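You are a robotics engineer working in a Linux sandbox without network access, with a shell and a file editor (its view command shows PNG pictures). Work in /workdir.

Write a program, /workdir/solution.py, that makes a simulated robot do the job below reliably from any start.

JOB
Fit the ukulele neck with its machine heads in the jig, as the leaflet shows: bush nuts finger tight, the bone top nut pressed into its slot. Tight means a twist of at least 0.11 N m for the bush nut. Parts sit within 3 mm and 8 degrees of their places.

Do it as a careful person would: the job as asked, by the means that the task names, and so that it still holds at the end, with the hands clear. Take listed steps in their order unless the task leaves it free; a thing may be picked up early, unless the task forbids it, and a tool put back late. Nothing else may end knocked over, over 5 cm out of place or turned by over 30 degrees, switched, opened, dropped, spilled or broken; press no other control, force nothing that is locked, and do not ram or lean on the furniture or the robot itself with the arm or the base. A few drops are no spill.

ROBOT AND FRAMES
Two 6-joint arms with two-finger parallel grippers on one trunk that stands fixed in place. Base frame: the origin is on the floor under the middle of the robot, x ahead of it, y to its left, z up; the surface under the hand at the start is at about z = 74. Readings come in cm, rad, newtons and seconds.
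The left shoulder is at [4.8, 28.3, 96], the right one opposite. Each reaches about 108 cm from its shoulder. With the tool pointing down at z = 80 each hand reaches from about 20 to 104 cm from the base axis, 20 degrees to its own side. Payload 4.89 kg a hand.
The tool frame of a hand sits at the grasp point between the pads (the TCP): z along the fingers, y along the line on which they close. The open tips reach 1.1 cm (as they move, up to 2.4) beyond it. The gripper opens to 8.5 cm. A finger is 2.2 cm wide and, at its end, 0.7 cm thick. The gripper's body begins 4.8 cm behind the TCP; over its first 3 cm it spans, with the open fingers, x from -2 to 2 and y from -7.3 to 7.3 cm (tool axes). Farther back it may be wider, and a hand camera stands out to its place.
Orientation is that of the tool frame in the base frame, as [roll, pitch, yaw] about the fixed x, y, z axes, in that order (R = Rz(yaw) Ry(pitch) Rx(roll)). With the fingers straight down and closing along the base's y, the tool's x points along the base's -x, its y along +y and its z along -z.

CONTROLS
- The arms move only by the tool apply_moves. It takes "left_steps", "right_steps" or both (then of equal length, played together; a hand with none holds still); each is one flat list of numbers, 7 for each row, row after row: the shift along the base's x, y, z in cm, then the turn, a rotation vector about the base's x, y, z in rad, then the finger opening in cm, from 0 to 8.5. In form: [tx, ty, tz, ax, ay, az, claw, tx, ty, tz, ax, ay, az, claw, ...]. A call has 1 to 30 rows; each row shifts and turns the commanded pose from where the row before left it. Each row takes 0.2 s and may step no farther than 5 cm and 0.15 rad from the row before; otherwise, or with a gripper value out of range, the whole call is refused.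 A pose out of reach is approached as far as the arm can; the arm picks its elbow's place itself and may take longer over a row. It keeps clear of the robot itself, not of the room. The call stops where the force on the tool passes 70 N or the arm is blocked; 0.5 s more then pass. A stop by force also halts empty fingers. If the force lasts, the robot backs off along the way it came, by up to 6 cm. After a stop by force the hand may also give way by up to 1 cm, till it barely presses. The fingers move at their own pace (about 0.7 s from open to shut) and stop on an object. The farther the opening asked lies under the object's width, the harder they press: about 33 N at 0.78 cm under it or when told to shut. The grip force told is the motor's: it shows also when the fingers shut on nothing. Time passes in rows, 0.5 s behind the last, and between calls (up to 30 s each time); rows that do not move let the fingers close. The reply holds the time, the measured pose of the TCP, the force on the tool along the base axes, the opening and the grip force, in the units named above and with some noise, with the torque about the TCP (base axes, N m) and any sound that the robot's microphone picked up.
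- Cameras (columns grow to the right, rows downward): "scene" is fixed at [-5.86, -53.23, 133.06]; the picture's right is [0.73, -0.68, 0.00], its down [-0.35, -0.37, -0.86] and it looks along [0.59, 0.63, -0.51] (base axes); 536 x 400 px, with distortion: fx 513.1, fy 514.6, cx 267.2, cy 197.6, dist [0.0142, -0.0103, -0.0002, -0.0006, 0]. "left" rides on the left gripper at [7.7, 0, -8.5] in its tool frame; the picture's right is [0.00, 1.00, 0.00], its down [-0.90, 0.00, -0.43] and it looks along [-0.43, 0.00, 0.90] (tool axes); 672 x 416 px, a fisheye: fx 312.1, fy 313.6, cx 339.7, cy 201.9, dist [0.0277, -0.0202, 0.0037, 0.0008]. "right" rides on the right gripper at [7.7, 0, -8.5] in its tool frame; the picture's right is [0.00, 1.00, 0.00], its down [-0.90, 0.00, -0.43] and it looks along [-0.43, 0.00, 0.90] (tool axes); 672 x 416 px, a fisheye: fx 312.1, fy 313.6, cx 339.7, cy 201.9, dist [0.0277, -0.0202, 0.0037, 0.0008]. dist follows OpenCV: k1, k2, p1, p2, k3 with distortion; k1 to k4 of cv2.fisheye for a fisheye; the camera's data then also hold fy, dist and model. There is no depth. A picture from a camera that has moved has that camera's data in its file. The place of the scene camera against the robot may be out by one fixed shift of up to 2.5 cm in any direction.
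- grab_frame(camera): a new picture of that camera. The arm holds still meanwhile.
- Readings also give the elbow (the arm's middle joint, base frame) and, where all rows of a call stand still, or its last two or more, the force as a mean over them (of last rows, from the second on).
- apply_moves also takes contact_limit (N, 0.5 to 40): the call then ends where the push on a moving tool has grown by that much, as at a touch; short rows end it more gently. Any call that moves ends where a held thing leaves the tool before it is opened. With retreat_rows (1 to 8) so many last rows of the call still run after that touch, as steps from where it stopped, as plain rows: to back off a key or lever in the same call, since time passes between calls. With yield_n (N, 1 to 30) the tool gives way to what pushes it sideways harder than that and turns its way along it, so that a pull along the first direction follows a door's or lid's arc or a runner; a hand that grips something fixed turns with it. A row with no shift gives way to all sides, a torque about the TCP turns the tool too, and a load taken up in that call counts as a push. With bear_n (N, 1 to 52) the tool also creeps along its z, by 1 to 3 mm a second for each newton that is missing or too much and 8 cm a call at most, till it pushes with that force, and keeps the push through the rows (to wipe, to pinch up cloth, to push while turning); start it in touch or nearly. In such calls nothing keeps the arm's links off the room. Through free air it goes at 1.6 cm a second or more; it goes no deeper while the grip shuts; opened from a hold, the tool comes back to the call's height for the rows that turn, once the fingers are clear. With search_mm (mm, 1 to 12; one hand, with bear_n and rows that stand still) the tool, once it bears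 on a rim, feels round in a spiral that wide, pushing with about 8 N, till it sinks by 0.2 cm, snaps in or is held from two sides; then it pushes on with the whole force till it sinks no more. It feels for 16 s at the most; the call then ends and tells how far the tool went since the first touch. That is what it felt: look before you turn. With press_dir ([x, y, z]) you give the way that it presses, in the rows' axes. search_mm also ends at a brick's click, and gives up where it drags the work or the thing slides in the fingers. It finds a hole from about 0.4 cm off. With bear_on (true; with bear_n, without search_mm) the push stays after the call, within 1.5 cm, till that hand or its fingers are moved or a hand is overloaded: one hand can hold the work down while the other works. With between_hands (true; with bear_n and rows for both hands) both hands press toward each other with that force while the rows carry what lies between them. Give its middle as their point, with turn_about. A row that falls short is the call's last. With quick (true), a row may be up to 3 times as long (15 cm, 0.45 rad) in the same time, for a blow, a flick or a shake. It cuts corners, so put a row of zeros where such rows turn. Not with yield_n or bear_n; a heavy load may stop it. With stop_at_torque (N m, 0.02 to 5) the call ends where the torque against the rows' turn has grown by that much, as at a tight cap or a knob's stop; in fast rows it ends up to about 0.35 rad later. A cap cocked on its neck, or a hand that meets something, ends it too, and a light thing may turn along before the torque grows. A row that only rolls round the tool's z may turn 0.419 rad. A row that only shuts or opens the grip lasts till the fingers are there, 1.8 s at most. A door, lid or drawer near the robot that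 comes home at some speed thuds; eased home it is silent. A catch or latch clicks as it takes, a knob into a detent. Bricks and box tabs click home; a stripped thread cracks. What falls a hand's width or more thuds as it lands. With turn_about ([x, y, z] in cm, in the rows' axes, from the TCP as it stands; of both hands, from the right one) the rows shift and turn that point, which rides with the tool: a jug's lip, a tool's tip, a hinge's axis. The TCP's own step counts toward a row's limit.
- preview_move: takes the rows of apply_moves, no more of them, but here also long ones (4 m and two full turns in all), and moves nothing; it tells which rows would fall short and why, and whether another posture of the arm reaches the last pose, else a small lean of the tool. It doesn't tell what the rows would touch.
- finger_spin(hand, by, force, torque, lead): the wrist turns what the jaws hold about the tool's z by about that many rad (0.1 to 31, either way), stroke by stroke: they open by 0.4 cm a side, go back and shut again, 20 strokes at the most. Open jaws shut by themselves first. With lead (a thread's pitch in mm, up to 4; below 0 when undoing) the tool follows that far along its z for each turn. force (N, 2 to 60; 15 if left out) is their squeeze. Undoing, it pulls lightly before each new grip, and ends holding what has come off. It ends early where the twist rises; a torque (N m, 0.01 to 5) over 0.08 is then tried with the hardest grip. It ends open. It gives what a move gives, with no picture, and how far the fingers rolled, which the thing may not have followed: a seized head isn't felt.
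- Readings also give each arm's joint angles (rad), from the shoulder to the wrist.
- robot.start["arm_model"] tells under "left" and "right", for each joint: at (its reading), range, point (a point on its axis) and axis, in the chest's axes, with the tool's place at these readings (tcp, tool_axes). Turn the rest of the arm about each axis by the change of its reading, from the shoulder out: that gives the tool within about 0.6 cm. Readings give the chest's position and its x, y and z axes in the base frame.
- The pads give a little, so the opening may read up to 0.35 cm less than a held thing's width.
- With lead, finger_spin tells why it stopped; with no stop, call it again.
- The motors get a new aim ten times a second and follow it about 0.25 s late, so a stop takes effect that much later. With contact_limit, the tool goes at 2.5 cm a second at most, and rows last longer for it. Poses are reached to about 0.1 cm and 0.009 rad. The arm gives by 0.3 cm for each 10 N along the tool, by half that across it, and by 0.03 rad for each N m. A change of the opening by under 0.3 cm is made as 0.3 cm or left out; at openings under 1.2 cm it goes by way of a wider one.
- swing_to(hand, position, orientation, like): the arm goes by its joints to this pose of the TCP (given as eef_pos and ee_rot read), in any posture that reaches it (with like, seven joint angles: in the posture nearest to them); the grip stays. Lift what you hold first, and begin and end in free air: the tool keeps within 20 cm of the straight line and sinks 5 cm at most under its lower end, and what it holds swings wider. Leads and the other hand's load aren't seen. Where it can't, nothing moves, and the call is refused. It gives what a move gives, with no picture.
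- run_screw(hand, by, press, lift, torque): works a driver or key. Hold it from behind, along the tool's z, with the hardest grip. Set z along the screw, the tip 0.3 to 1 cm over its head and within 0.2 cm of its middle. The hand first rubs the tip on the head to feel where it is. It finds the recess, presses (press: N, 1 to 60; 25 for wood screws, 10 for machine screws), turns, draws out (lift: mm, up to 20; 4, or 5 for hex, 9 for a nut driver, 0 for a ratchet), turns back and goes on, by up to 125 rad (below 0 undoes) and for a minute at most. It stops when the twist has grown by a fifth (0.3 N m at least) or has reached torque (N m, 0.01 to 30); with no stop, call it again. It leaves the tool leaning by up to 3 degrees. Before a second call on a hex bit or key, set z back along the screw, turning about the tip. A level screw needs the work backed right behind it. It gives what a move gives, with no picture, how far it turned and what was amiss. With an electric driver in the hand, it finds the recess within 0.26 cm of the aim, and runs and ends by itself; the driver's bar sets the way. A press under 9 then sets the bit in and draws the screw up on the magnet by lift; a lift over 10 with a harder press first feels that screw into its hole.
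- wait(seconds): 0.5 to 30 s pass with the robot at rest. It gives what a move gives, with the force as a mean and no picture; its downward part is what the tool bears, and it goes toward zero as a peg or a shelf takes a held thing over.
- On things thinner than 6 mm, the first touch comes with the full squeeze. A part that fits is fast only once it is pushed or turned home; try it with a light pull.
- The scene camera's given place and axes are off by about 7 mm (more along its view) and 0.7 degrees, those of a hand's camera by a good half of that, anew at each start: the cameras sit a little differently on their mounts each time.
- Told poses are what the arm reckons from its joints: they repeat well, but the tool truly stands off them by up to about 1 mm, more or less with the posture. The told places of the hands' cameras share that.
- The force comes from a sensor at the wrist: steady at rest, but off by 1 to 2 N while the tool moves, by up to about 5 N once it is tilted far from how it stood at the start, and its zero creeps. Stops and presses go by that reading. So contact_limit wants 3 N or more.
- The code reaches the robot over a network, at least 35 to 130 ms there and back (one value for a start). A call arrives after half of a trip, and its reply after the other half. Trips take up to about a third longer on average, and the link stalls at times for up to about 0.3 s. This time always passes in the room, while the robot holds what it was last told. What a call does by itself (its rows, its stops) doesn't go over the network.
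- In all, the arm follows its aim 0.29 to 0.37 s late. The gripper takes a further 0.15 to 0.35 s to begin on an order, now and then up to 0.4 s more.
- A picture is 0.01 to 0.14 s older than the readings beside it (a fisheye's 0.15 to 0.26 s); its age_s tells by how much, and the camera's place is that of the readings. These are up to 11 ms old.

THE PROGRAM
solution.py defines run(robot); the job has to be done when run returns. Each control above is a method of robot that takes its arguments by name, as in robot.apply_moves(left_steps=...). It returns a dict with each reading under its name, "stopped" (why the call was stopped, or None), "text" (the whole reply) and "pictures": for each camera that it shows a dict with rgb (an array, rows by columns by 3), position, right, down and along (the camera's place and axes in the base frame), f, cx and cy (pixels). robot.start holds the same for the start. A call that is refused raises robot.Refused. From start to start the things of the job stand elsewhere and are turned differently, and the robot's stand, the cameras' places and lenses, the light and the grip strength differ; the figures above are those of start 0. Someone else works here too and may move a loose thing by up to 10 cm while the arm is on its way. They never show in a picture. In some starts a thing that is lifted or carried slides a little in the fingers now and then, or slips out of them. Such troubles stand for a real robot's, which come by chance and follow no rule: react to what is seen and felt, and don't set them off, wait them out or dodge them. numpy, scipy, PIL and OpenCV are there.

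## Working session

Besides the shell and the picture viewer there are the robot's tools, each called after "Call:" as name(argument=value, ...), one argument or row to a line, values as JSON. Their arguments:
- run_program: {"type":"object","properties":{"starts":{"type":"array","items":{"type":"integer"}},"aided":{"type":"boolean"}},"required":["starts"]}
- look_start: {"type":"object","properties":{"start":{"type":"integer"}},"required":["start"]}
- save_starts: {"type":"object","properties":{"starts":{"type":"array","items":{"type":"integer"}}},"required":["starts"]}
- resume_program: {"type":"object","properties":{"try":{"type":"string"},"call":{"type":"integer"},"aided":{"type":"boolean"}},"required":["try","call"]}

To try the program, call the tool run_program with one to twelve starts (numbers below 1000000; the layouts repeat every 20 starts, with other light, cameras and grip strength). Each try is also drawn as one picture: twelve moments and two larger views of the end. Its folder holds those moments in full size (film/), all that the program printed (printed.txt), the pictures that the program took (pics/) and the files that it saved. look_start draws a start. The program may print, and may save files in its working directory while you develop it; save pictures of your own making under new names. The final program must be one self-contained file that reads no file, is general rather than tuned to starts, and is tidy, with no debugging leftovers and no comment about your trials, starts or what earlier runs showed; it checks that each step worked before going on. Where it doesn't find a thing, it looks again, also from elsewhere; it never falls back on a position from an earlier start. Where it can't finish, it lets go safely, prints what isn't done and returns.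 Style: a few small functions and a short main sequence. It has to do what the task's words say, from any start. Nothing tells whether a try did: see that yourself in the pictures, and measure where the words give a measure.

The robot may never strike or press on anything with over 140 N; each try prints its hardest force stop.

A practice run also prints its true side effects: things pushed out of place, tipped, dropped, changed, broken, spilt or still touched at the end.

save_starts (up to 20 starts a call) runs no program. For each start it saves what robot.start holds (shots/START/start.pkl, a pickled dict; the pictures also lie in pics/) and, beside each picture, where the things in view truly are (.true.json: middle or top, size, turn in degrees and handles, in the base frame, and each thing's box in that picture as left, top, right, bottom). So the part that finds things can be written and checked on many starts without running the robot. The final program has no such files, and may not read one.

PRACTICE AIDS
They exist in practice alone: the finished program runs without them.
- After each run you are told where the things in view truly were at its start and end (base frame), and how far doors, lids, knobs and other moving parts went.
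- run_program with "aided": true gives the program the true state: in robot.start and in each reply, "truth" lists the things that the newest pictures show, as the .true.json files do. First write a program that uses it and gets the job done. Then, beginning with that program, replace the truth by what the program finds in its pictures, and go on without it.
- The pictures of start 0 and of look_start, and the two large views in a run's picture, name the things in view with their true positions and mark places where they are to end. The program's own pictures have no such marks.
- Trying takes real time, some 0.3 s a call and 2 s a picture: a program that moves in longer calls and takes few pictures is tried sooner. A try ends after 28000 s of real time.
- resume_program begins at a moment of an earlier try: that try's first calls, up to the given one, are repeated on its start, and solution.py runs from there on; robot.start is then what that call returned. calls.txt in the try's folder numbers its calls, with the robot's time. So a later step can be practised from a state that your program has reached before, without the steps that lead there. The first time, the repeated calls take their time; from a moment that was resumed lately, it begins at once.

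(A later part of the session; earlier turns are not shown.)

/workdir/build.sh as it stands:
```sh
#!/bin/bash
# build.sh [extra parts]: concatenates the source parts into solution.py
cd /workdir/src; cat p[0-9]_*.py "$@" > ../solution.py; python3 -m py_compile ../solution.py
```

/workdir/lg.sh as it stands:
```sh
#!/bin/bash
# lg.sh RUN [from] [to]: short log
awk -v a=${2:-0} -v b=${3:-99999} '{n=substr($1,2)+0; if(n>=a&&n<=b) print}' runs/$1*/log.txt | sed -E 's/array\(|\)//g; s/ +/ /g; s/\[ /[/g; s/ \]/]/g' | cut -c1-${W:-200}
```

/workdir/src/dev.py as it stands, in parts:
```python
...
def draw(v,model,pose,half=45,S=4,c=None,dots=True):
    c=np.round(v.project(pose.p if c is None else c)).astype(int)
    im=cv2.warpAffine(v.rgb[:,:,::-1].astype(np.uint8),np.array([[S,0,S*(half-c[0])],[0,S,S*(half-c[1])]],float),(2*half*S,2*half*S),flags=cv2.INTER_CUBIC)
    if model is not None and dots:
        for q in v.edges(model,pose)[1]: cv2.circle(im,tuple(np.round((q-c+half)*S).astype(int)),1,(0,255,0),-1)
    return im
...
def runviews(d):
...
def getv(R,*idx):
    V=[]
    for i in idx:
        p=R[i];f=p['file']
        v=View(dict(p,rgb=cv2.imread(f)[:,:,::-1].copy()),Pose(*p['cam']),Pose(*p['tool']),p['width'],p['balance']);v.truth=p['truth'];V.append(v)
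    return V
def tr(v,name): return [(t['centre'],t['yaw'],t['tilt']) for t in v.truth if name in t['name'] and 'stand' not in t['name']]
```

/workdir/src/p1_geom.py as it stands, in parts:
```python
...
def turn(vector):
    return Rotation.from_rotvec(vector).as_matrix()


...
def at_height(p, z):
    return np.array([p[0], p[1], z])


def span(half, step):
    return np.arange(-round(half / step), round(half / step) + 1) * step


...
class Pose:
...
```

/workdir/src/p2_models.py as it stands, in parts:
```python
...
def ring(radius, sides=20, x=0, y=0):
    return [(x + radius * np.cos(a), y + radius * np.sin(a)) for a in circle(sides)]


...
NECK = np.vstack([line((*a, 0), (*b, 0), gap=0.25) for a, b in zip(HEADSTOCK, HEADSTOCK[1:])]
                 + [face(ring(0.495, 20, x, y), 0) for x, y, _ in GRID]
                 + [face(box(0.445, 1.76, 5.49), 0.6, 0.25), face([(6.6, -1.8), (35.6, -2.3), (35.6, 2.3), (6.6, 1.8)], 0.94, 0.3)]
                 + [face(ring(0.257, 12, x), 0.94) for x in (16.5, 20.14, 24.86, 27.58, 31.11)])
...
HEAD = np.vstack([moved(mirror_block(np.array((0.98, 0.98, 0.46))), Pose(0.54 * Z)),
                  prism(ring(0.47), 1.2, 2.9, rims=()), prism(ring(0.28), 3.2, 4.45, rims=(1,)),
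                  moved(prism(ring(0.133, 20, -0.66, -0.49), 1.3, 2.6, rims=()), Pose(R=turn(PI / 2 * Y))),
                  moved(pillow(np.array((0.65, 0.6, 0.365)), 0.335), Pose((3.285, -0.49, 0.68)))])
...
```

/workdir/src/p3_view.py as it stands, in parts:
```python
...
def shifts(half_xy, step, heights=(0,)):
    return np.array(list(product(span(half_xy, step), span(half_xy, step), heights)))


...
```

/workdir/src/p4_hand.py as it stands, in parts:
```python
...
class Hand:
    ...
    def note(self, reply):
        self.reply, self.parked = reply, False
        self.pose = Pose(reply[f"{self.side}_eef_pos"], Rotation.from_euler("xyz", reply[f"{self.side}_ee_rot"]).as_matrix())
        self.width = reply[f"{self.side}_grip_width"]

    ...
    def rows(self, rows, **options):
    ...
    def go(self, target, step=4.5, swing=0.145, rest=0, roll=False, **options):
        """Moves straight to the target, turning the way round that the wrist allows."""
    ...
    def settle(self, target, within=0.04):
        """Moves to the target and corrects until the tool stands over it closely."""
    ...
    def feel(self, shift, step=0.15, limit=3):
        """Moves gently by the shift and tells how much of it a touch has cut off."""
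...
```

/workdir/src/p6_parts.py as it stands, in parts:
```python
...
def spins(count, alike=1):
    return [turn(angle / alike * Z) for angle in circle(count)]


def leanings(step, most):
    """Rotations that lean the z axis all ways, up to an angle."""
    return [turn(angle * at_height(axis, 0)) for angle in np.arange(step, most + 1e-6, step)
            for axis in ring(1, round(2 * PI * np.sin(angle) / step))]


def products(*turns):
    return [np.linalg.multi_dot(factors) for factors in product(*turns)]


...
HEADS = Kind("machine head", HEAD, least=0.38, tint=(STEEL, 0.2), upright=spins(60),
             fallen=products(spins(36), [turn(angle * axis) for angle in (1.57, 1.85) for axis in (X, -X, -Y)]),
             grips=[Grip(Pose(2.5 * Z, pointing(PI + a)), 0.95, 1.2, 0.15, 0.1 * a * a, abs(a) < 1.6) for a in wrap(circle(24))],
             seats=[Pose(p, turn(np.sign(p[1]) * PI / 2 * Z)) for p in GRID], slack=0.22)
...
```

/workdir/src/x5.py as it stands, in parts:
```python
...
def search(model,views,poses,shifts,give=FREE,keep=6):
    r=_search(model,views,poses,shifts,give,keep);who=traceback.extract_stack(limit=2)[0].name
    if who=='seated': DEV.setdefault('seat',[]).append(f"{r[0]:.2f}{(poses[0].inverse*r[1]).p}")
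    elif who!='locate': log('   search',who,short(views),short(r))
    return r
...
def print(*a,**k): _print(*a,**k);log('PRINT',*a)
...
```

View /workdir/v/a.png

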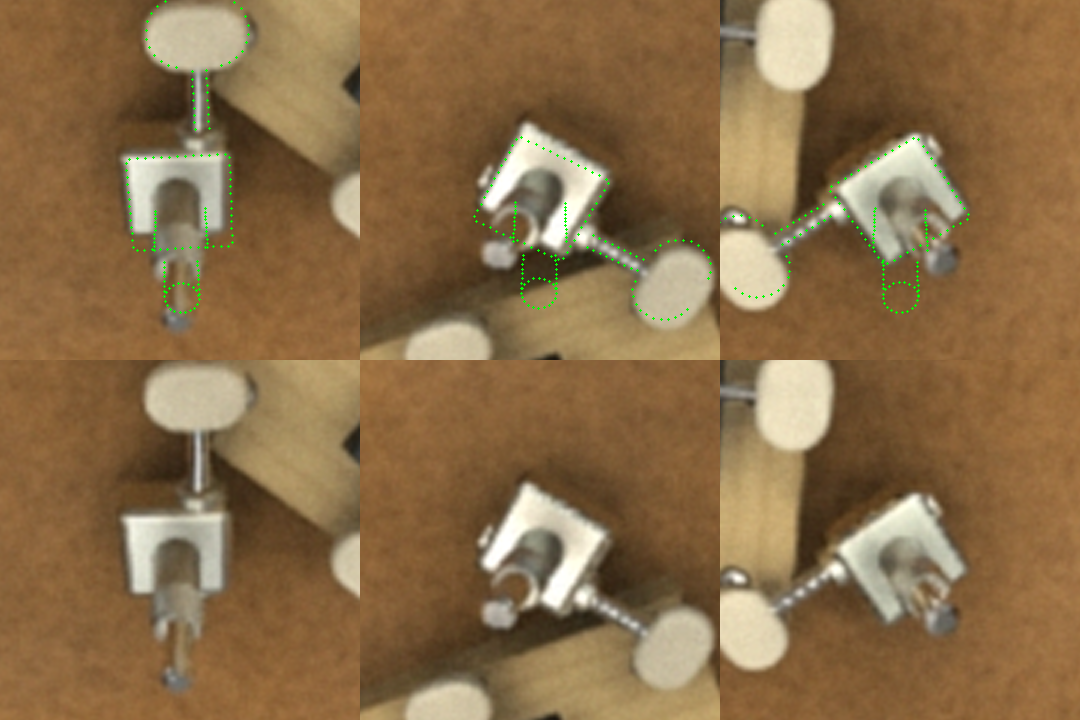

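```bash
cd /workdir; cat > src/t15.py <<'E'
from dev import *
R=runviews('037_start62')
V=getv(R,212,214,216)
for turns in (HEADS.upright, products(spins(36),[turn(-0.25*Y)]),products(spins(36),leanings(0.25,0.25))):
    t=time.time();around=shifts(1.8,.15,span(.9,.3));print(len(turns),search(HEAD,V,[Pose((56.47,20.89,74.46),r) for r in turns],around),time.time()-t)
ims=[]
for i in (98,127,158,224,317):
    v,=getv(R,i);print(i,[t for t in tr(v,'machine') if t[0][2]>78]);ims.append(draw(v,None,Pose((0,0,3)),80,2))
cv2.imwrite('/workdir/v/a.png',np.hstack(ims))
for i in (476,489,495): print(i,tr(getv(R,i)[0],'washer'))
E
cd src; python3 t15.py; cd ..; grep -n -E "^ *(47[6-9]|48[0-8])\b" runs/037_start62/calls.txt | cut -c1-200 | head -20
```

```text
60 (np.float64(0.43898164066076795), <[56.49 20.78 74.61] yaw 39.6 tilt 6.0>) 0.45465087890625
36 (np.float64(0.5876962743221823), <[56.52 20.98 74.34] yaw 38.2 tilt 13.7>) 0.2762424945831299
216 (np.float64(0.5840425563122182), <[56.51 20.99 74.34] yaw 38.1 tilt 13.5>) 1.2550597190856934
98 [([60.5, 17.4, 84.0], 90.0, 0)]
127 [([60.4, 12.1, 82.5], 91.0, 28)]
158 [([60.5, 12.1, 83.9], 90.0, 0)]
224 [([67.6, 17.2, 83.8], -85.0, 8)]
317 [([67.6, 17.0, 83.9], -89.0, 1)]
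476 [([53.3, -2.5, 75.7], -90.0, 0), ([53.3, -6.7, 75.7], -90.0, 0), ([53.3, -10.9, 75.7], -90.0, 0), ([52.1, 14.5, 74.1], -128.0, 0)]
489 [([53.3, -2.5, 75.7], -90.0, 0), ([53.3, -6.7, 75.7], -90.0, 0), ([53.3, -10.9, 75.7], -90.0, 0), ([53.3, 22.5, 74.1], -127.0, 0)]
495 [([53.3, -2.5, 75.7], -90.0, 0), ([53.3, -6.7, 75.7], -90.0, 0), ([53.3, -10.9, 75.7], -90.0, 0), ([53.3, 22.5, 74.1], -127.0, 0)]
476:476 740.3 s grab_frame
477:477 742.8 s apply_moves
478:478 745.6 s apply_moves
479:479 746.9 s apply_moves
480:480 747.9 s apply_moves
481:481 748.9 s apply_moves
482:482 752.2 s apply_moves
483:483 753.7 s apply_moves
484:484 755.5 s apply_moves
485:485 757.1 s apply_moves
486:486 758.5 s apply_moves
487:487 760.0 s apply_moves
488:488 762.0 s apply_moves
```

View /workdir/v/a.png

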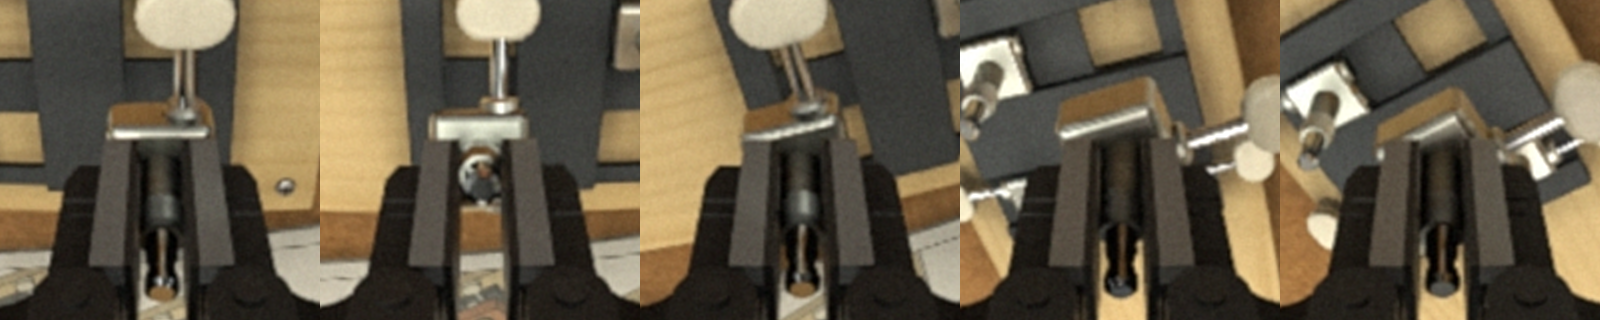

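```bash
cd /workdir; ./lg.sh 037_start52 | grep -v -E "seated|INSPECT|search (inspect|check)|feel|survey" | cut -c1-170 | sed -n 3,200p | grep -v -E "take -> True|check_hold -> True|choose_grasp.*True\]"
```

```text
[39 77s] locate machine head [#35,#37,#39] [55.59, 11.37, 74.] [276] 1.80 -> [0.69,<[55.56 11.38 74.] y18.9 t0.0>]
[46 94s] free_spot left 1.20 -> <[58. 26.5 74.] y73.4 t111.2>
[50 104s] DROPPED ON PURPOSE machine head <[58. 26.5 74.] y73.4 t111.2>
[50 104s] PRINT Trying again: dropped on purpose
[90 180s] locate machine head [#86,#88,#90] [60.28, 19.76, 74.04] [276] 1.80 -> [0.64,<[60.28 19.76 74.04] y-113.0 t0.0>]
[111 215s] insert -> True
[127 236s] locate machine head [#123,#125,#127] [49.35, 28.58, 74.04] [276] 1.80 -> [0.68,<[49.35 28.58 74.05] y142.2 t0.0>]
[159 290s] insert -> True
[175 310s] locate machine head [#171,#173,#175] [60.69, 30.73, 73.97] [276] 1.80 -> [0.66,<[60.69 30.73 74.07] y2.4 t0.0>]
[188 335s] insert -> True
[204 355s] locate machine head [#200,#202,#204] [62.06, 34.78, 73.97] [276] 1.80 -> [0.62,<[62.03 34.78 74.02] y-27.3 t0.0>]
[217 383s] insert -> True
[227 395s] PRINT Done: machine heads into the jig
[227 395s] search locate_neck [#60,#74,#62,#58,#72] [0.76,<[73.86 -2.12 76.54] y-160.1 t2.3>]
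[232 406s] search fit_neck [#230,#232] [0.60,<[68.99 19.66 75.25] y-89.9 t0.0>]
[240 420s] search locate_neck [#236,#238,#240] [0.71,<[73.84 -2.17 76.65] y-160.1 t2.2>]
[245 432s] take_neck -> None
[254 451s] search locate_neck [#252,#254] [0.64,<[68.93 19.64 81.51] y-89.6 t0.1>]
[297 512s] lower_neck -> False
[309 540s] put_neck_back -> None
[309 540s] PRINT Trying again: the neck caught on the posts
[343 585s] search locate_neck [#319,#333,#321,#315] [0.74,<[73.61 -2.44 76.52] y-160.4 t1.9>]
[348 595s] search fit_neck [#346,#348] [0.60,<[68.98 19.65 75.24] y-90.0 t0.0>]
[356 610s] search locate_neck [#352,#354,#356] [0.70,<[73.59 -2.44 76.63] y-160.4 t2.2>]
[363 624s] take_neck -> None
[372 644s] search locate_neck [#370,#372] [0.65,<[69.01 19.64 81.57] y-90.1 t0.3>]
[396 680s] lower_neck -> True
[436 737s] PRINT Done: neck onto the posts
[442 745s] locate washer [#438,#440,#442] [58.34, -1.69, 75.6] [138] 1.80 -> [0.80,<[58.31 -1.65 75.62] y-1.7 t0.0>]
[449 761s] free_spot left 0 -> <[58. 14.5 74.] y152.1 t180.0>
[454 770s] DROPPED ON PURPOSE washer <[58. 14.5 74.] y152.1 t180.0>
[454 770s] PRINT Trying again: dropped on purpose
[488 817s] locate washer [] [63.5 , 57.75, 78.9] [[[1., 0., 0.],
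 [0., 1., 0.],
 [0., 0., 1.]]] 1.20 RAISED ValueError('need at least one array to concatenate'
[488 817s] END real 1084
```

```bash
cd /workdir; for r in 54 46; do echo == $r; ./lg.sh 037_start$r | grep -v -E "seated|INSPECT|search (inspect|check)|feel|survey" | cut -c1-170 | sed -n 3,200p | grep -v -E "take -> True|check_hold -> True|choose_grasp.*True\]" | sed -E 's/\[#[0-9#,]+\] \[[-0-9., ]+\] \[[0-9]+\] [0-9.]+ //'; done
```

```text
== 54
[39 78s] locate machine head -> [0.64,<[51.83 29.18 74.01] y137.1 t0.0>]
[46 94s] free_spot left 1.20 -> <[62.5 29.5 74.] y77.5 t111.2>
[50 104s] DROPPED ON PURPOSE machine head <[62.5 29.5 74.] y77.5 t111.2>
[50 104s] PRINT Trying again: dropped on purpose
[90 178s] locate machine head -> [0.61,<[61.8 34.45 74.06] y174.5 t0.0>]
[124 229s] insert -> True
[140 249s] locate machine head -> [0.61,<[62.39 21.06 74.09] y37.3 t0.0>]
[186 316s] insert -> True
[202 336s] locate machine head -> [0.64,<[61.17 13.71 74.04] y-85.6 t0.0>]
[215 362s] insert -> True
[231 381s] locate machine head -> [0.62,<[62.91 5.48 74.04] y-89.0 t0.0>]
[246 408s] insert -> True
[256 420s] PRINT Done: machine heads into the jig
[256 420s] search locate_neck [#62,#56,#58,#72,#64] [0.63,<[55.68 -5.49 77.07] y-92.1 t13.4>]
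[261 430s] search fit_neck [#259,#261] [0.48,<[73.85 14.66 75.25] y-89.9 t0.1>]
[269 444s] search locate_neck [#265,#267,#269] [0.68,<[55.66 -5.6 77.09] y-92.0 t13.4>]
[274 457s] take_neck -> None
[281 471s] search locate_neck [#279,#281] [0.60,<[73.88 14.79 81.49] y-90.1 t0.4>]
[285 481s] lower_neck -> True
[325 536s] PRINT Done: neck onto the posts
[331 544s] locate washer -> [0.79,<[63.21 -10.84 75.6] y-0.7 t0.0>]
[338 561s] free_spot left 0 -> <[62.5 14.5 74.] y154.0 t180.0>
[343 570s] DROPPED ON PURPOSE washer <[62.5 14.5 74.] y154.0 t180.0>
[343 570s] PRINT Trying again: dropped on purpose
[383 622s] locate washer -> [0.80,<[62.51 14.47 74.07] y3.9 t0.0>]
[391 645s] take -> False
[404 661s] locate washer -> [0.78,<[62.7 14.52 74.04] y4.3 t0.0>]
[411 676s] !! apply_moves stopped in row 9 (left hand: the held thing left the tool; the commanded pose is now the measured one []
[411 676s] PRINT Trying again: stopped in row 9 (left hand: the held thing left the tool; the commanded pose is now the measured one
[446 723s] locate washer [] [81.75, 46.75, 78.1] [[[1., 0., 0.],
 [0., 1., 0.],
 [0., 0., 1.]]] 1.20 RAISED ValueError('need at least one array to concatenate'
[446 723s] END real 981
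== 46
[39 78s] locate machine head -> [0.65,<[61.56 15.39 74.03] y-80.6 t0.0>]
[46 96s] free_spot left 1.20 -> <[59.5 34. 74.] y81.5 t111.2>
[50 106s] DROPPED ON PURPOSE machine head <[59.5 34. 74.] y81.5 t111.2>
[50 106s] PRINT Trying again: dropped on purpose
[90 180s] locate machine head -> [0.65,<[59.47 0.33 74.02] y-3.4 t0.0>]
[106 212s] insert -> True
[122 233s] locate machine head -> [0.62,<[60.85 38.72 74.12] y92.7 t0.0>]
[142 272s] insert -> True
[158 292s] locate machine head -> [0.65,<[63.86 4.66 74.03] y-176.6 t0.0>]
[173 322s] insert -> True
[189 342s] locate machine head -> [0.64,<[62.19 26.62 74.09] y-74.0 t0.0>]
[202 368s] insert -> True
[212 381s] PRINT Done: machine heads into the jig
[212 381s] search locate_neck [#58,#72,#60,#56,#62] [0.75,<[52.26 -7.99 76.13] y92.8 t2.8>]
[217 389s] search fit_neck [#215,#217] [0.59,<[73.94 9.51 75.19] y-90.1 t0.0>]
[225 404s] search locate_neck [#221,#223,#225] [0.72,<[52.22 -8.02 76.26] y92.8 t2.6>]
[230 415s] take_neck -> None
[240 440s] search locate_neck [#238,#240] [0.66,<[73.88 9.5 81.63] y-90.1 t0.1>]
[245 452s] lower_neck -> True
[285 508s] PRINT Done: neck onto the posts
[291 517s] locate washer -> [0.82,<[63.23 -7.57 75.66] y-0.5 t0.0>]
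[298 534s] free_spot left 0 -> <[62.5 10. 74.] y150.5 t180.0>
[303 542s] DROPPED ON PURPOSE washer <[62.5 10. 74.] y150.5 t180.0>
[303 542s] PRINT Trying again: dropped on purpose
[343 598s] locate washer -> [0.82,<[63.22 -15.97 75.62] y-5.7 t0.0>]
[358 626s] insert -> True
[373 646s] locate washer -> [0.80,<[63.23 -11.76 75.6] y-2.0 t0.0>]
[392 679s] insert -> True
[407 699s] locate washer -> [0.82,<[63.22 -20.16 75.62] y4.7 t0.0>]
[423 728s] insert -> True
[438 747s] locate washer -> [0.81,<[62.48 9.98 74.06] y-0.7 t0.0>]
[469 796s] insert -> True
[479 811s] PRINT Done: washers onto the posts
[485 824s] locate bush nut -> [0.82,<[45.03 -20.46 74.47] y12.2 t0.0>]
[498 850s] insert -> True
[514 877s] locate bush nut -> [0.81,<[59.76 -29.79 74.51] y1.9 t0.0>]
[514 877s] choose_grasp -> [<[59.76 -29.79 76.64] y-98.1 t180.0>,<[0. 0. 2.13] y-100.0 t180.0>,grip1.65,False]
[519 890s] free_spot right -0.00 -> <[62.5 2.5 74.] y-141.8 t180.0>
[526 905s] set_down right bush nut -> None
[540 928s] locate bush nut -> [0.82,<[62.45 2.39 74.49] y18.1 t0.0>]
[554 954s] insert -> True
[569 973s] locate bush nut -> [0.76,<[63.43 -3.97 74.49] y18.7 t0.0>]
[586 1004s] insert -> True
[602 1030s] locate bush nut -> [0.82,<[70.09 -29.19 74.55] y10.7 t0.0>]
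[602 1030s] choose_grasp -> [<[70.02 -29.59 76.67] y80.7 t180.0>,<[0.4 0. 2.13] y70.0 t180.0>,grip1.65,False]
[607 1042s] free_spot right -0.00 -> <[62.5 2.5 74.] y-141.8 t180.0>
[614 1058s] set_down right bush nut -> None
[628 1081s] locate bush nut -> [0.81,<[62.54 2.5 74.49] y40.0 t0.0>]
[648 1114s] insert -> True
[657 1126s] PRINT Done: bush nuts onto the posts
[663 1149s] locate bone nut -> [0.76,<[56.18 -18.61 74.53] y8.3 t0.0>]
[676 1177s] insert -> True
[677 1179s] !! apply_moves None ['heard: snap']
[687 1193s] PRINT Done: bone nut into its slot
[690 1202s] END real 1629
```

```bash
cd /workdir; ./lg.sh 037_start52 254 297 | cut -c1-100; ./lg.sh 037_start52 372 397 | cut -c1-100; ./lg.sh 037_start54 140 186 | grep -v seated | cut -c1-140;  ./lg.sh 037_start54 383 411 | grep -v seated| cut -c1-140; cat src/x6.py
```

```text
[254 451s] search locate_neck [#252,#254] [0.64,<[68.93 19.64 81.51] y-89.6 t0.1>]
[256 457s] feel right [-0. , -0. , -2.4] 0.20 -> 0.10
[262 464s] feel right [-0. , -0. , -1.52] 0.10 -> 1.40
[264 467s] feel right [-0. , -0. , -1.54] 0.10 -> 1.41
[269 474s] feel right [-0. , -0. , -1.57] 0.10 -> 1.47
[271 477s] feel right [-0. , -0. , -1.59] 0.10 -> 1.41
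[276 483s] feel right [-0. , -0. , -1.52] 0.10 -> 1.40
[278 486s] feel right [-0. , -0. , -1.53] 0.10 -> 1.42
[288 498s] feel right [-0. , -0. , -1.56] 0.10 -> 1.45
[290 501s] feel right [-0. , -0. , -1.65] 0.10 -> 1.51
[293 505s] feel right [-0. , -0. , -1.67] 0.10 -> 1.39
[295 508s] feel right [-0. , -0. , -1.52] 0.10 -> 1.36
[297 512s] feel right [-0. , -0. , -1.49] 0.10 -> 1.24
[297 512s] lower_neck -> False
[372 644s] search locate_neck [#370,#372] [0.65,<[69.01 19.64 81.57] y-90.1 t0.3>]
[382 658s] feel right [-0. , -0. , -2.4] 0.20 -> 0.14
[385 662s] feel right [-0. , -0. , -1.57] 0.10 -> 1.46
[387 665s] feel right [-0. , -0. , -1.6] 0.10 -> 1.46
[391 671s] feel right [-0. , -0. , -1.59] 0.10 -> 1.51
[394 675s] feel right [-0. , -0. , -1.68] 0.10 -> 1.46
[396 680s] feel right [-0. , -0. , -1.61] 0.10 -> 0.31
[396 680s] lower_neck -> True
[140 249s] locate machine head [#136,#138,#140] [62.39, 21.07, 74.01] [276] 1.80 -> [0.61,<[62.39 21.06 74.09] y37.3 t0.0>]
[140 249s] choose_grasp -> [<[62.39 21.06 77.82] y22.3 t180.0>,<[0. -0. 3.73] y-15.0 t180.0>,grip0.95,True]
[142 256s] feel left [0.03, -0.02, -3.71] 0.50 -> -0.07
[144 260s] feel left [0. , 0. , -2.5] 0.25 -> 0.08
[145 262s] take -> True
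[148 266s] search check_hold [#148] [0.57,<[0.09 0. 3.77] y-14.9 t180.0>]
[148 266s] search check_hold [#148] [0.47,<[0.13 0. 4.39] y-15.2 t173.1>]
[148 266s] check_hold -> True
[151 271s] feel left [-0. , -0. , -1.5] 0.25 -> 0.03
[161 284s] feel left [-0. , -0. , -1.25] 0.10 -> 0.51
[172 297s] feel left [-0. , -0. , -1.19] 0.10 -> 0.49
[175 302s] feel left [-0. , -0. , -1.23] 0.10 -> 0.42
[186 316s] feel left [-0. , -0. , -1.3] 0.10 -> 0.23
[186 316s] insert -> True
[383 622s] locate washer [#379,#381,#383] [62.62, 14.44, 74.02] [138] 1.80 -> [0.80,<[62.51 14.47 74.07] y3.9 t0.0>]
[383 622s] choose_grasp -> [<[62.06 14.44 76.49] y3.9 t145.6>,<[-1. 0. 2.25] y-0.0 t145.6>,grip1.8,True]
[385 630s] feel left [-0.02, 0.04, -5.33] 0.50 -> 0.10
[387 634s] feel left [1.41, 0.1 , -2.06] 0.25 -> -0.03
[391 645s] take -> False
[398 654s] search inspect [#394,#396,#398] [0.55,<[73.83 14.71 77.62] y-90.3 t0.0>]
[398 654s] INSPECT <[73.91 14.65 75.2] y-89.9 t0.0> <[-0.05 -0.08 2.42] y-0.3 t0.0> truth neck [73.9, -0.1, 77.5]y-90t0 real 892
[404 661s] locate washer [#400,#402,#404] [62.51, 14.47, 74.07] [138] 1.80 -> [0.78,<[62.7 14.52 74.04] y4.3 t0.0>]
[404 661s] choose_grasp -> [<[62.5 14.12 76.46] y64.3 t145.6>,<[-1. 0. 2.25] y64.5 t145.6>,grip1.8,True]
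[406 667s] feel left [-0.01, 0.08, -5.51] 0.50 -> -0.04
[408 671s] feel left [0.61, 1.27, -2.06] 0.25 -> 0.02
[409 672s] take -> True
[411 676s] !! apply_moves stopped in row 9 (left hand: the held thing left the tool; the commanded pose is now the measured one []
[411 676s] PRINT Trying again: stopped in row 9 (left hand: the held thing left the tool; the commanded pose is now the measured one

# ---- dev: drop parts on purpose and look at how they lie
def run(robot):
    watch(robot)
    bench=Bench(robot);bench.survey();hand=bench.use(bench.left);rng=np.random.default_rng(int(robot.start['left_eef_pos'][0]*100))
    names={HEADS:'machine',NUTS:'bush',WASHERS:'washer',BONES:'bone'}
    for kind,n in((HEADS,4),(NUTS,2),(WASHERS,1),(BONES,1)):
        for k in range(n):
            try:
                h,part,views=bench.find(kind,[]);hand=h
                tool,held,grip,fits=choose_grasp(bench,hand,kind,part,bench.jig*kind.seats[0],views)
                take(bench,hand,tool,grip.width,0.5);hand.held=held
                spot=bench.free_spot(hand,0)
                carry(hand,Pose(at_height(spot.p,HOVER+1.5),pointing(spot.yaw+rng.uniform(-1.5,1.5),rng.uniform(0.2,.8))))
                hand.grip(OPEN);hand.held=None;hand.rows([STILL]*5)
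                hand.look_from([Pose(at_height(spot.p,94),pointing(0,.2))])
                t=min((t for t in DEV['truth'] if names[kind] in t['name'] and (kind is WASHERS or 'washer' not in t['name'])),key=lambda t:norm(np.array(t['centre'])-spot.p))
                views=hand.hover(np.array(t['centre']))
                log('DROPPED',kind,spot,t['name'],t['centre'],t['yaw'],t['tilt'],views)
                locate(kind,views,np.array(t['centre']),kind.upright+kind.fallen,kind.radius+.6)
                bench.views=views+bench.views
            except Setback as e:
                log('SETBACK',e);recover(bench)
    log('END',f"real {time.time()-DEV['t0']:.0f}")
```

```bash
cd /workdir; cat > src/t15.py <<'E'
from dev import *
R=runviews('037_start52')
for i in (230,252,254,370,372):
    v,=getv(R,i);print(i,tr(v,'machine'),tr(v,'ukulele neck'))
print([k for k in R if 250<k<330])
V=getv(R,252,254);P=Pose((68.93,19.64,81.51),turn(np.radians(-89.6)*Z))
ims=[draw(v,NECK,P,110,3) for v in V]
cv2.imwrite('/workdir/v/a.png',np.hstack(ims))
E
cd src; python3 t15.py
```

```text
230 [([72.5, 22.0, 77.5], -91.0, 0), ([65.5, 22.4, 77.5], 90.0, 0), ([65.5, 17.2, 77.5], 90.0, 0), ([72.5, 16.9, 77.5], -90.0, 0)] [([59.9, -7.2, 76.8], -160.0, 2)]
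252 [([72.5, 22.0, 77.5], -91.0, 0), ([65.5, 22.4, 77.5], 90.0, 0), ([65.5, 17.2, 77.5], 90.0, 0), ([72.5, 16.9, 77.5], -90.0, 0)] [([69.1, 4.9, 81.4], -90.0, 0)]
254 [([72.5, 22.0, 77.5], -91.0, 0), ([65.5, 22.4, 77.5], 90.0, 0), ([65.5, 17.2, 77.5], 90.0, 0), ([72.5, 16.9, 77.5], -90.0, 0)] [([69.1, 4.9, 81.4], -90.0, 0)]
370 [([72.6, 22.1, 77.5], -91.0, 0), ([65.5, 22.4, 77.5], 90.0, 0), ([65.5, 17.2, 77.5], 90.0, 0), ([72.5, 16.8, 77.5], -89.0, 0)] [([69.0, 4.9, 81.4], -90.0, 0)]
372 [([72.6, 22.1, 77.5], -91.0, 0), ([65.5, 22.4, 77.5], 90.0, 0), ([65.5, 17.2, 77.5], 90.0, 0), ([72.5, 16.8, 77.5], -89.0, 0)] [([69.0, 4.9, 81.4], -90.0, 0)]
[252, 254, 313, 315, 317, 319, 321, 323, 327, 329]
```

```bash
cd /workdir; cat src/x7.py
```

```text
def devhand(robot,side='left'):
    h=Hand.__new__(Hand);h.robot=robot;h.side=side;h.claw=3.0;h.base=np.array([6,42. if side=='left' else -42,0]);h.held=None
    h.note(robot.apply_moves(**{side+'_steps':[0,0,0,0,0,0,3.0]}));return h
def run(robot):
    h=devhand(robot);R=h.pose.R
    def washer():
        r=robot.grab_frame(camera='left');return min((t for t in r['truth'] if 'washer' in t['name']),key=lambda t:norm(np.array(t['centre'])-h.pose.p))
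    low=lambda:min(h.pose(np.array([(x,0,tip_length(h.width)) for x in(-1.1,1.1)]))[:,2])-74
    st=lambda:'(tip %.2f w %.2f f %.1f Fz %.1f)'%(low(),h.width,h.reply['left_gripper_force'],h.reply['left_ft_force'][2])
    h.go(h.pose+-.1*Z,rest=1);h.grip(1.2);h.rise(84);h.go(Pose((42,32,84),pointing(PI/2)),3,rest=1);h.go(h.pose+-6*Z,2);print(h.feel(-2.5*Z,.25));h.let_go()
    for k,(pitch,back,mode,claw) in enumerate([(.5,.1,3,1.5),(.9,.2,3,1.5),(1.15,.35,3,1.5),(1.15,.35,6,1.3),(.8,0,6,1.5)]):
      out=[]
      try:
        h.claw=2.4;h.rise(79);h.go(Pose(h.pose.p,pointing(PI/2,pitch)),rest=1);t=washer();Rk=pointing(PI/2,pitch)
        corner=np.array([-1.1,0,tip_length(1.8)-back])
        tool=Pose(at_height(np.array(t['centre']),74+back*np.cos(pitch))-Rk@corner,Rk)
        h.settle(tool+1.2*Z);short=h.feel(-1.6*Z,.2)
        h.go(h.pose+-0.03*mode*Z,.2,rest=1);out.append(st());h.grip(claw);out.append(st())
        for i in range(2):
            h.go(h.pose+.25*Z,.3,rest=1);out.append(st())
        h.go(h.pose+1*Z,.3,rest=1);t2=washer();out+=[t2['centre'],t2['tilt']];h.feel(-2.5*Z,.2);h.grip(2.4)
      except Setback as e: out.append('LOST')
      print(pitch,back,mode,claw,*out)
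```

```bash
cd /workdir; cat > src/x7.py <<'E'

def devhand(robot,side='left',claw=0.0):
    h=Hand.__new__(Hand);h.robot=robot;h.side=side;h.claw=claw;h.base=np.array([6,42. if side=='left' else -42,0]);h.held=None
    h.note(robot.apply_moves(**{side+'_steps':[0,0,0,0,0,0,claw]*2}));return h
def run(robot):
    h=devhand(robot,'right');P=h.pose
    def truth():
        r=robot.grab_frame(camera='left');return [(t['centre'],t['yaw'],t['tilt']) for t in r['truth'] if 'ukulele' in t['name'] or 'machine' in t['name'] and t['tilt']>0]
    st=lambda:f"{(h.pose.p-P.p).round(2)} F{np.round(h.reply['right_ft_force'],1)} t{h.reply['time']:.0f}"
    print(st(),truth())
    for off in[(0,0),(0.1,0.05),(-0.15,0.1),(-0.1,-0.15)]:
        h.settle(P+at_height(off,0));s=h.feel(-1.5*Z,.1);print('off',off,'short %.2f'%s,st())
        if s>.5:
            at=np.zeros(2)
            for r in(.06,.12,.18,.24):
                path=np.array([at]+ring(r,8)+[(r,0)]);at=path[-1]
                h.rows([np.r_[d,0,0,0,0] for d in np.diff(path,axis=0)],bear_n=3);print('  r',r,st(),h.reply['stopped'])
                if h.pose.p[2]<P.p[2]-.9: break
            print(truth())
        h.go(Pose(at_height(h.pose.p,P.p[2]+.1),P.R),.2)
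E
./build.sh x7.py
```

```text
(no output)
```

Call:
resume_program(
  try="037_start52",
  call=256,
  aided=true,
)

```text
start 52: the program ran to its end; ended at 496 s after 22 calls; force stops 0; side effects: uke neck is still touched; picture: runs/038_start52/film.png
truly, at the start (base frame, cm): ukulele neck middle [59.9, -7.2, 76.8], turned -160.0 degrees; machine head middle [63.3, 34.0, 76.3], turned -117.0 degrees; bush washer middle [58.3, 2.5, 75.7], turned -90.0 degrees; machine head middle [59.6, 18.5, 76.3], turned 157.0 degrees; bush washer middle [58.3, -1.7, 75.7], turned -90.0 degrees; machine head middle [48.4, 29.6, 76.3], turned 52.0 degrees; bush washer middle [58.3, -5.9, 75.7], turned -90.0 degrees; machine head middle [57.0, 11.7, 76.3], turned -71.0 degrees; bush washer middle [58.3, -10.1, 75.7], turned -90.0 degrees; bush nut middle [54.5, 2.5, 75.2], turned -90.0 degrees; bush nut middle [59.6, 6.3, 74.4], turned 7.0 degrees; bush nut middle [61.7, -6.3, 74.4], turned 63.0 degrees; bush nut middle [52.1, -17.1, 74.8], turned 45.0 degrees; bone top nut middle [61.7, -17.7, 74.3], turned 18.0 degrees; address label middle [63.8, 44.0, 81.5], turned -90.0 degrees; label feeder middle [68.1, 44.0, 77.7], turned -90.0 degrees
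truly, at the end (base frame, cm): ukulele neck middle [69.0, 4.8, 78.7], turned -90.0 degrees; machine head middle [72.5, 22.0, 77.5], turned -90.0 degrees; bush washer middle [58.3, 2.5, 75.7], turned -90.0 degrees; machine head middle [65.5, 22.4, 77.5], turned 90.0 degrees; bush washer middle [58.3, -1.7, 75.7], turned -90.0 degrees; machine head middle [65.5, 17.2, 77.5], turned 90.0 degrees; bush washer middle [58.3, -5.9, 75.7], turned -90.0 degrees; machine head middle [72.5, 16.8, 77.5], turned -90.0 degrees; bush washer middle [58.3, -10.1, 75.7], turned -90.0 degrees; bush nut middle [54.5, 2.5, 75.2], turned -90.0 degrees; bush nut middle [59.6, 6.3, 74.4], turned 7.0 degrees; bush nut middle [61.7, -6.3, 74.4], turned 63.0 degrees; bush nut middle [52.1, -17.1, 74.8], turned 45.0 degrees; bone top nut middle [61.7, -17.7, 74.3], turned 18.0 degrees; fittings board middle [56.5, -6.5, 74.8], turned -90.0 degrees; address label middle [63.8, 44.0, 81.5], turned -90.0 degrees
truly, parts that move: blue mailer right inner wall turns from 90 (shut) to 0 (open) degrees: -0 at the start, -0 to -0 on the way, -0 at the end
[0. 0. 0.] F[ 0.4 -0.4 -1.8] t458 [([69.0, 4.9, 78.7], -90.0, 3), ([65.5, 17.3, 77.5], 90.0, 1)]
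off (0, 0) short 0.41 [-0.03  0.01 -1.09] F[-0.2  0.3 -2.1] t463
off (0.1, 0.05) short 0.33 [ 0.1   0.05 -1.1 ] F[ 0.8  0.3 -0.6] t470
off (-0.15, 0.1) short 0.59 [-0.15  0.08 -0.87] F[ 0.6  0.  -3.4] t479
  r 0.06 [-0.09  0.05 -1.08] F[ 1.4 -0.6  1.3] t482 None
[([68.9, 4.9, 77.5], -90.0, 0)]
off (-0.1, -0.15) short 0.38 [-0.06 -0.11 -1.1 ] F[-0.3  0.7 -3.1] t493
```

```bash
cd /workdir; cat > src/x7.py <<'E'

def devhand(robot,side='left',claw=0.0):
    h=Hand.__new__(Hand);h.robot=robot;h.side=side;h.claw=claw;h.base=np.array([6,42. if side=='left' else -42,0]);h.held=None
    h.note(robot.apply_moves(**{side+'_steps':[0,0,0,0,0,0,claw]*2}));return h
def run(robot):
    h=devhand(robot,'right');P=h.pose
    def truth():
        r=robot.grab_frame(camera='left');return [(t['centre'],t['yaw'],t['tilt']) for t in r['truth'] if 'ukulele' in t['name'] or 'machine' in t['name'] and t['tilt']>0]
    st=lambda:f"{(h.pose.p-P.p).round(2)} F{np.round(h.reply['right_ft_force'],1)} t{h.reply['time']:.0f}"
    def wiggle():
        at=np.zeros(2)
        for r in(.06,.12,.18,.24):
            path=np.array([at]+ring(r,8)+[(r,0)]);at=path[-1]
            h.rows([np.r_[d,0,0,0,0] for d in np.diff(path,axis=0)],bear_n=4);print('  r',r,st(),h.reply['stopped'])
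            if h.pose.p[2]<P.p[2]-.9: break
        print(truth())
    h.feel(-1.5*Z,.1);wiggle()
    for off in[(0.15,0.05),(-0.15,0.1),(-0.05,-0.15),(0.1,0.15)]:
        h.go(P+1.3*Z,.2);print('up',truth())
        h.settle(P+at_height(off,1.3));s=h.feel(-2.6*Z,.15);print('off',off,'short %.2f'%s,st(),truth())
        if s>.5: wiggle()
E
./build.sh x7.py
```

```text
(no output)
```

Call:
resume_program(
  try="037_start52",
  call=256,
  aided=true,
)

```text
start 52: the program ran to its end; ended at 552 s after 62 calls; force stops 0; side effects: uke neck is still touched; picture: runs/039_start52/film.png
truly, at the start (base frame, cm): ukulele neck middle [59.9, -7.2, 76.8], turned -160.0 degrees; machine head middle [63.3, 34.0, 76.3], turned -117.0 degrees; bush washer middle [58.3, 2.5, 75.7], turned -90.0 degrees; machine head middle [59.6, 18.5, 76.3], turned 157.0 degrees; bush washer middle [58.3, -1.7, 75.7], turned -90.0 degrees; machine head middle [48.4, 29.6, 76.3], turned 52.0 degrees; bush washer middle [58.3, -5.9, 75.7], turned -90.0 degrees; machine head middle [57.0, 11.7, 76.3], turned -71.0 degrees; bush washer middle [58.3, -10.1, 75.7], turned -90.0 degrees; bush nut middle [54.5, 2.5, 75.2], turned -90.0 degrees; bush nut middle [59.6, 6.3, 74.4], turned 7.0 degrees; bush nut middle [61.7, -6.3, 74.4], turned 63.0 degrees; bush nut middle [52.1, -17.1, 74.8], turned 45.0 degrees; bone top nut middle [61.7, -17.7, 74.3], turned 18.0 degrees; address label middle [63.8, 44.0, 81.5], turned -90.0 degrees; label feeder middle [68.1, 44.0, 77.7], turned -90.0 degrees
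truly, at the end (base frame, cm): ukulele neck middle [69.3, 4.9, 77.9], turned -90.0 degrees; machine head middle [72.7, 22.1, 77.5], turned -90.0 degrees; bush washer middle [58.3, 2.5, 75.7], turned -90.0 degrees; machine head middle [65.7, 22.4, 77.7], turned 90.0 degrees; bush washer middle [58.3, -1.7, 75.7], turned -90.0 degrees; machine head middle [65.7, 17.2, 77.7], turned 90.0 degrees; bush washer middle [58.3, -5.9, 75.7], turned -90.0 degrees; machine head middle [72.8, 16.9, 77.4], turned -90.0 degrees; bush washer middle [58.3, -10.1, 75.7], turned -90.0 degrees; bush nut middle [54.5, 2.5, 75.2], turned -90.0 degrees; bush nut middle [59.6, 6.3, 74.4], turned 7.0 degrees; bush nut middle [61.7, -6.3, 74.4], turned 63.0 degrees; bush nut middle [52.1, -17.1, 74.8], turned 45.0 degrees; bone top nut middle [61.7, -17.7, 74.3], turned 18.0 degrees; fittings board middle [56.5, -6.5, 74.8], turned -90.0 degrees; address label middle [63.8, 44.0, 81.5], turned -90.0 degrees
  r 0.06 [ 0.04  0.03 -1.11] F[-0.3  0.3  1.6] t465 None
[([69.0, 4.9, 77.5], -90.0, 0)]
up [([69.1, 4.9, 79.8], -90.0, 0)]
off (0.15, 0.05) short 1.33 [0.13 0.01 0.02] F[ 0.1 -0.4 -3.1] t482 [([69.1, 4.9, 78.7], -90.0, 3)]
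  r 0.06 [0.15 0.01 0.01] F[ 0.  -0.5  2.8] t485 None
  r 0.12 [ 0.22  0.02 -0.37] F[-0.8 -1.3 -1. ] t487 None
  r 0.18 [ 0.29 -0.01 -1.11] F[-4.1 -2.5  1.1] t490 None
[([69.3, 4.8, 77.6], -89.0, 0)]
up [([69.0, 4.9, 79.9], -90.0, 0)]
off (-0.15, 0.1) short 1.42 [-0.1   0.13  0.09] F[ 0.6  0.2 -2.2] t505 [([68.9, 5.0, 78.8], -90.0, 3)]
  r 0.06 [-0.12  0.1   0.05] F[ 0.7 -1.   2. ] t507 None
  r 0.12 [-0.06  0.1   0.05] F[-1.2 -1.4 -0.4] t510 None
  r 0.18 [ 0.01  0.1  -0.12] F[-0.5 -1.4 -1.8] t512 None
  r 0.24 [ 0.09  0.1  -0.34] F[-0.3 -1.2 -2. ] t515 None
[([69.1, 5.0, 78.3], -90.0, 2), ([72.5, 22.2, 77.5], -90.0, 2), ([65.4, 22.5, 77.5], 90.0, 2), ([65.4, 17.3, 77.5], 90.0, 2), ([72.5, 17.0, 77.5], -90.0, 3)]
up [([69.1, 4.9, 79.9], -90.0, 2)]
off (-0.05, -0.15) short 0.19 [-0.05 -0.11 -1.11] F[ 0.8  1.  -2.3] t527 [([69.0, 4.7, 77.6], -90.0, 0)]
up [([69.0, 4.8, 80.0], -90.0, 0)]
off (0.1, 0.15) short 1.39 [0.13 0.13 0.1 ] F[-0.2  0.4 -2.9] t542 [([69.1, 5.0, 78.8], -90.0, 3)]
  r 0.06 [0.12 0.13 0.08] F[-0.2  0.2  1.7] t544 None
  r 0.12 [0.17 0.05 0.02] F[-2.9 -1.9  2.3] t547 None
  r 0.18 [ 0.24  0.04 -0.13] F[-2.4 -3.9  3.3] t550 None
  r 0.24 [ 0.29  0.05 -0.78] F[-2.7 -1.9 -0.4] t552 None
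[([69.3, 4.9, 77.9], -90.0, 1), ([72.7, 22.1, 77.5], -90.0, 5), ([65.7, 22.4, 77.7], 90.0, 4), ([65.7, 17.2, 77.7], 90.0, 5), ([72.8, 16.9, 77.4], -90.0, 5)]
```

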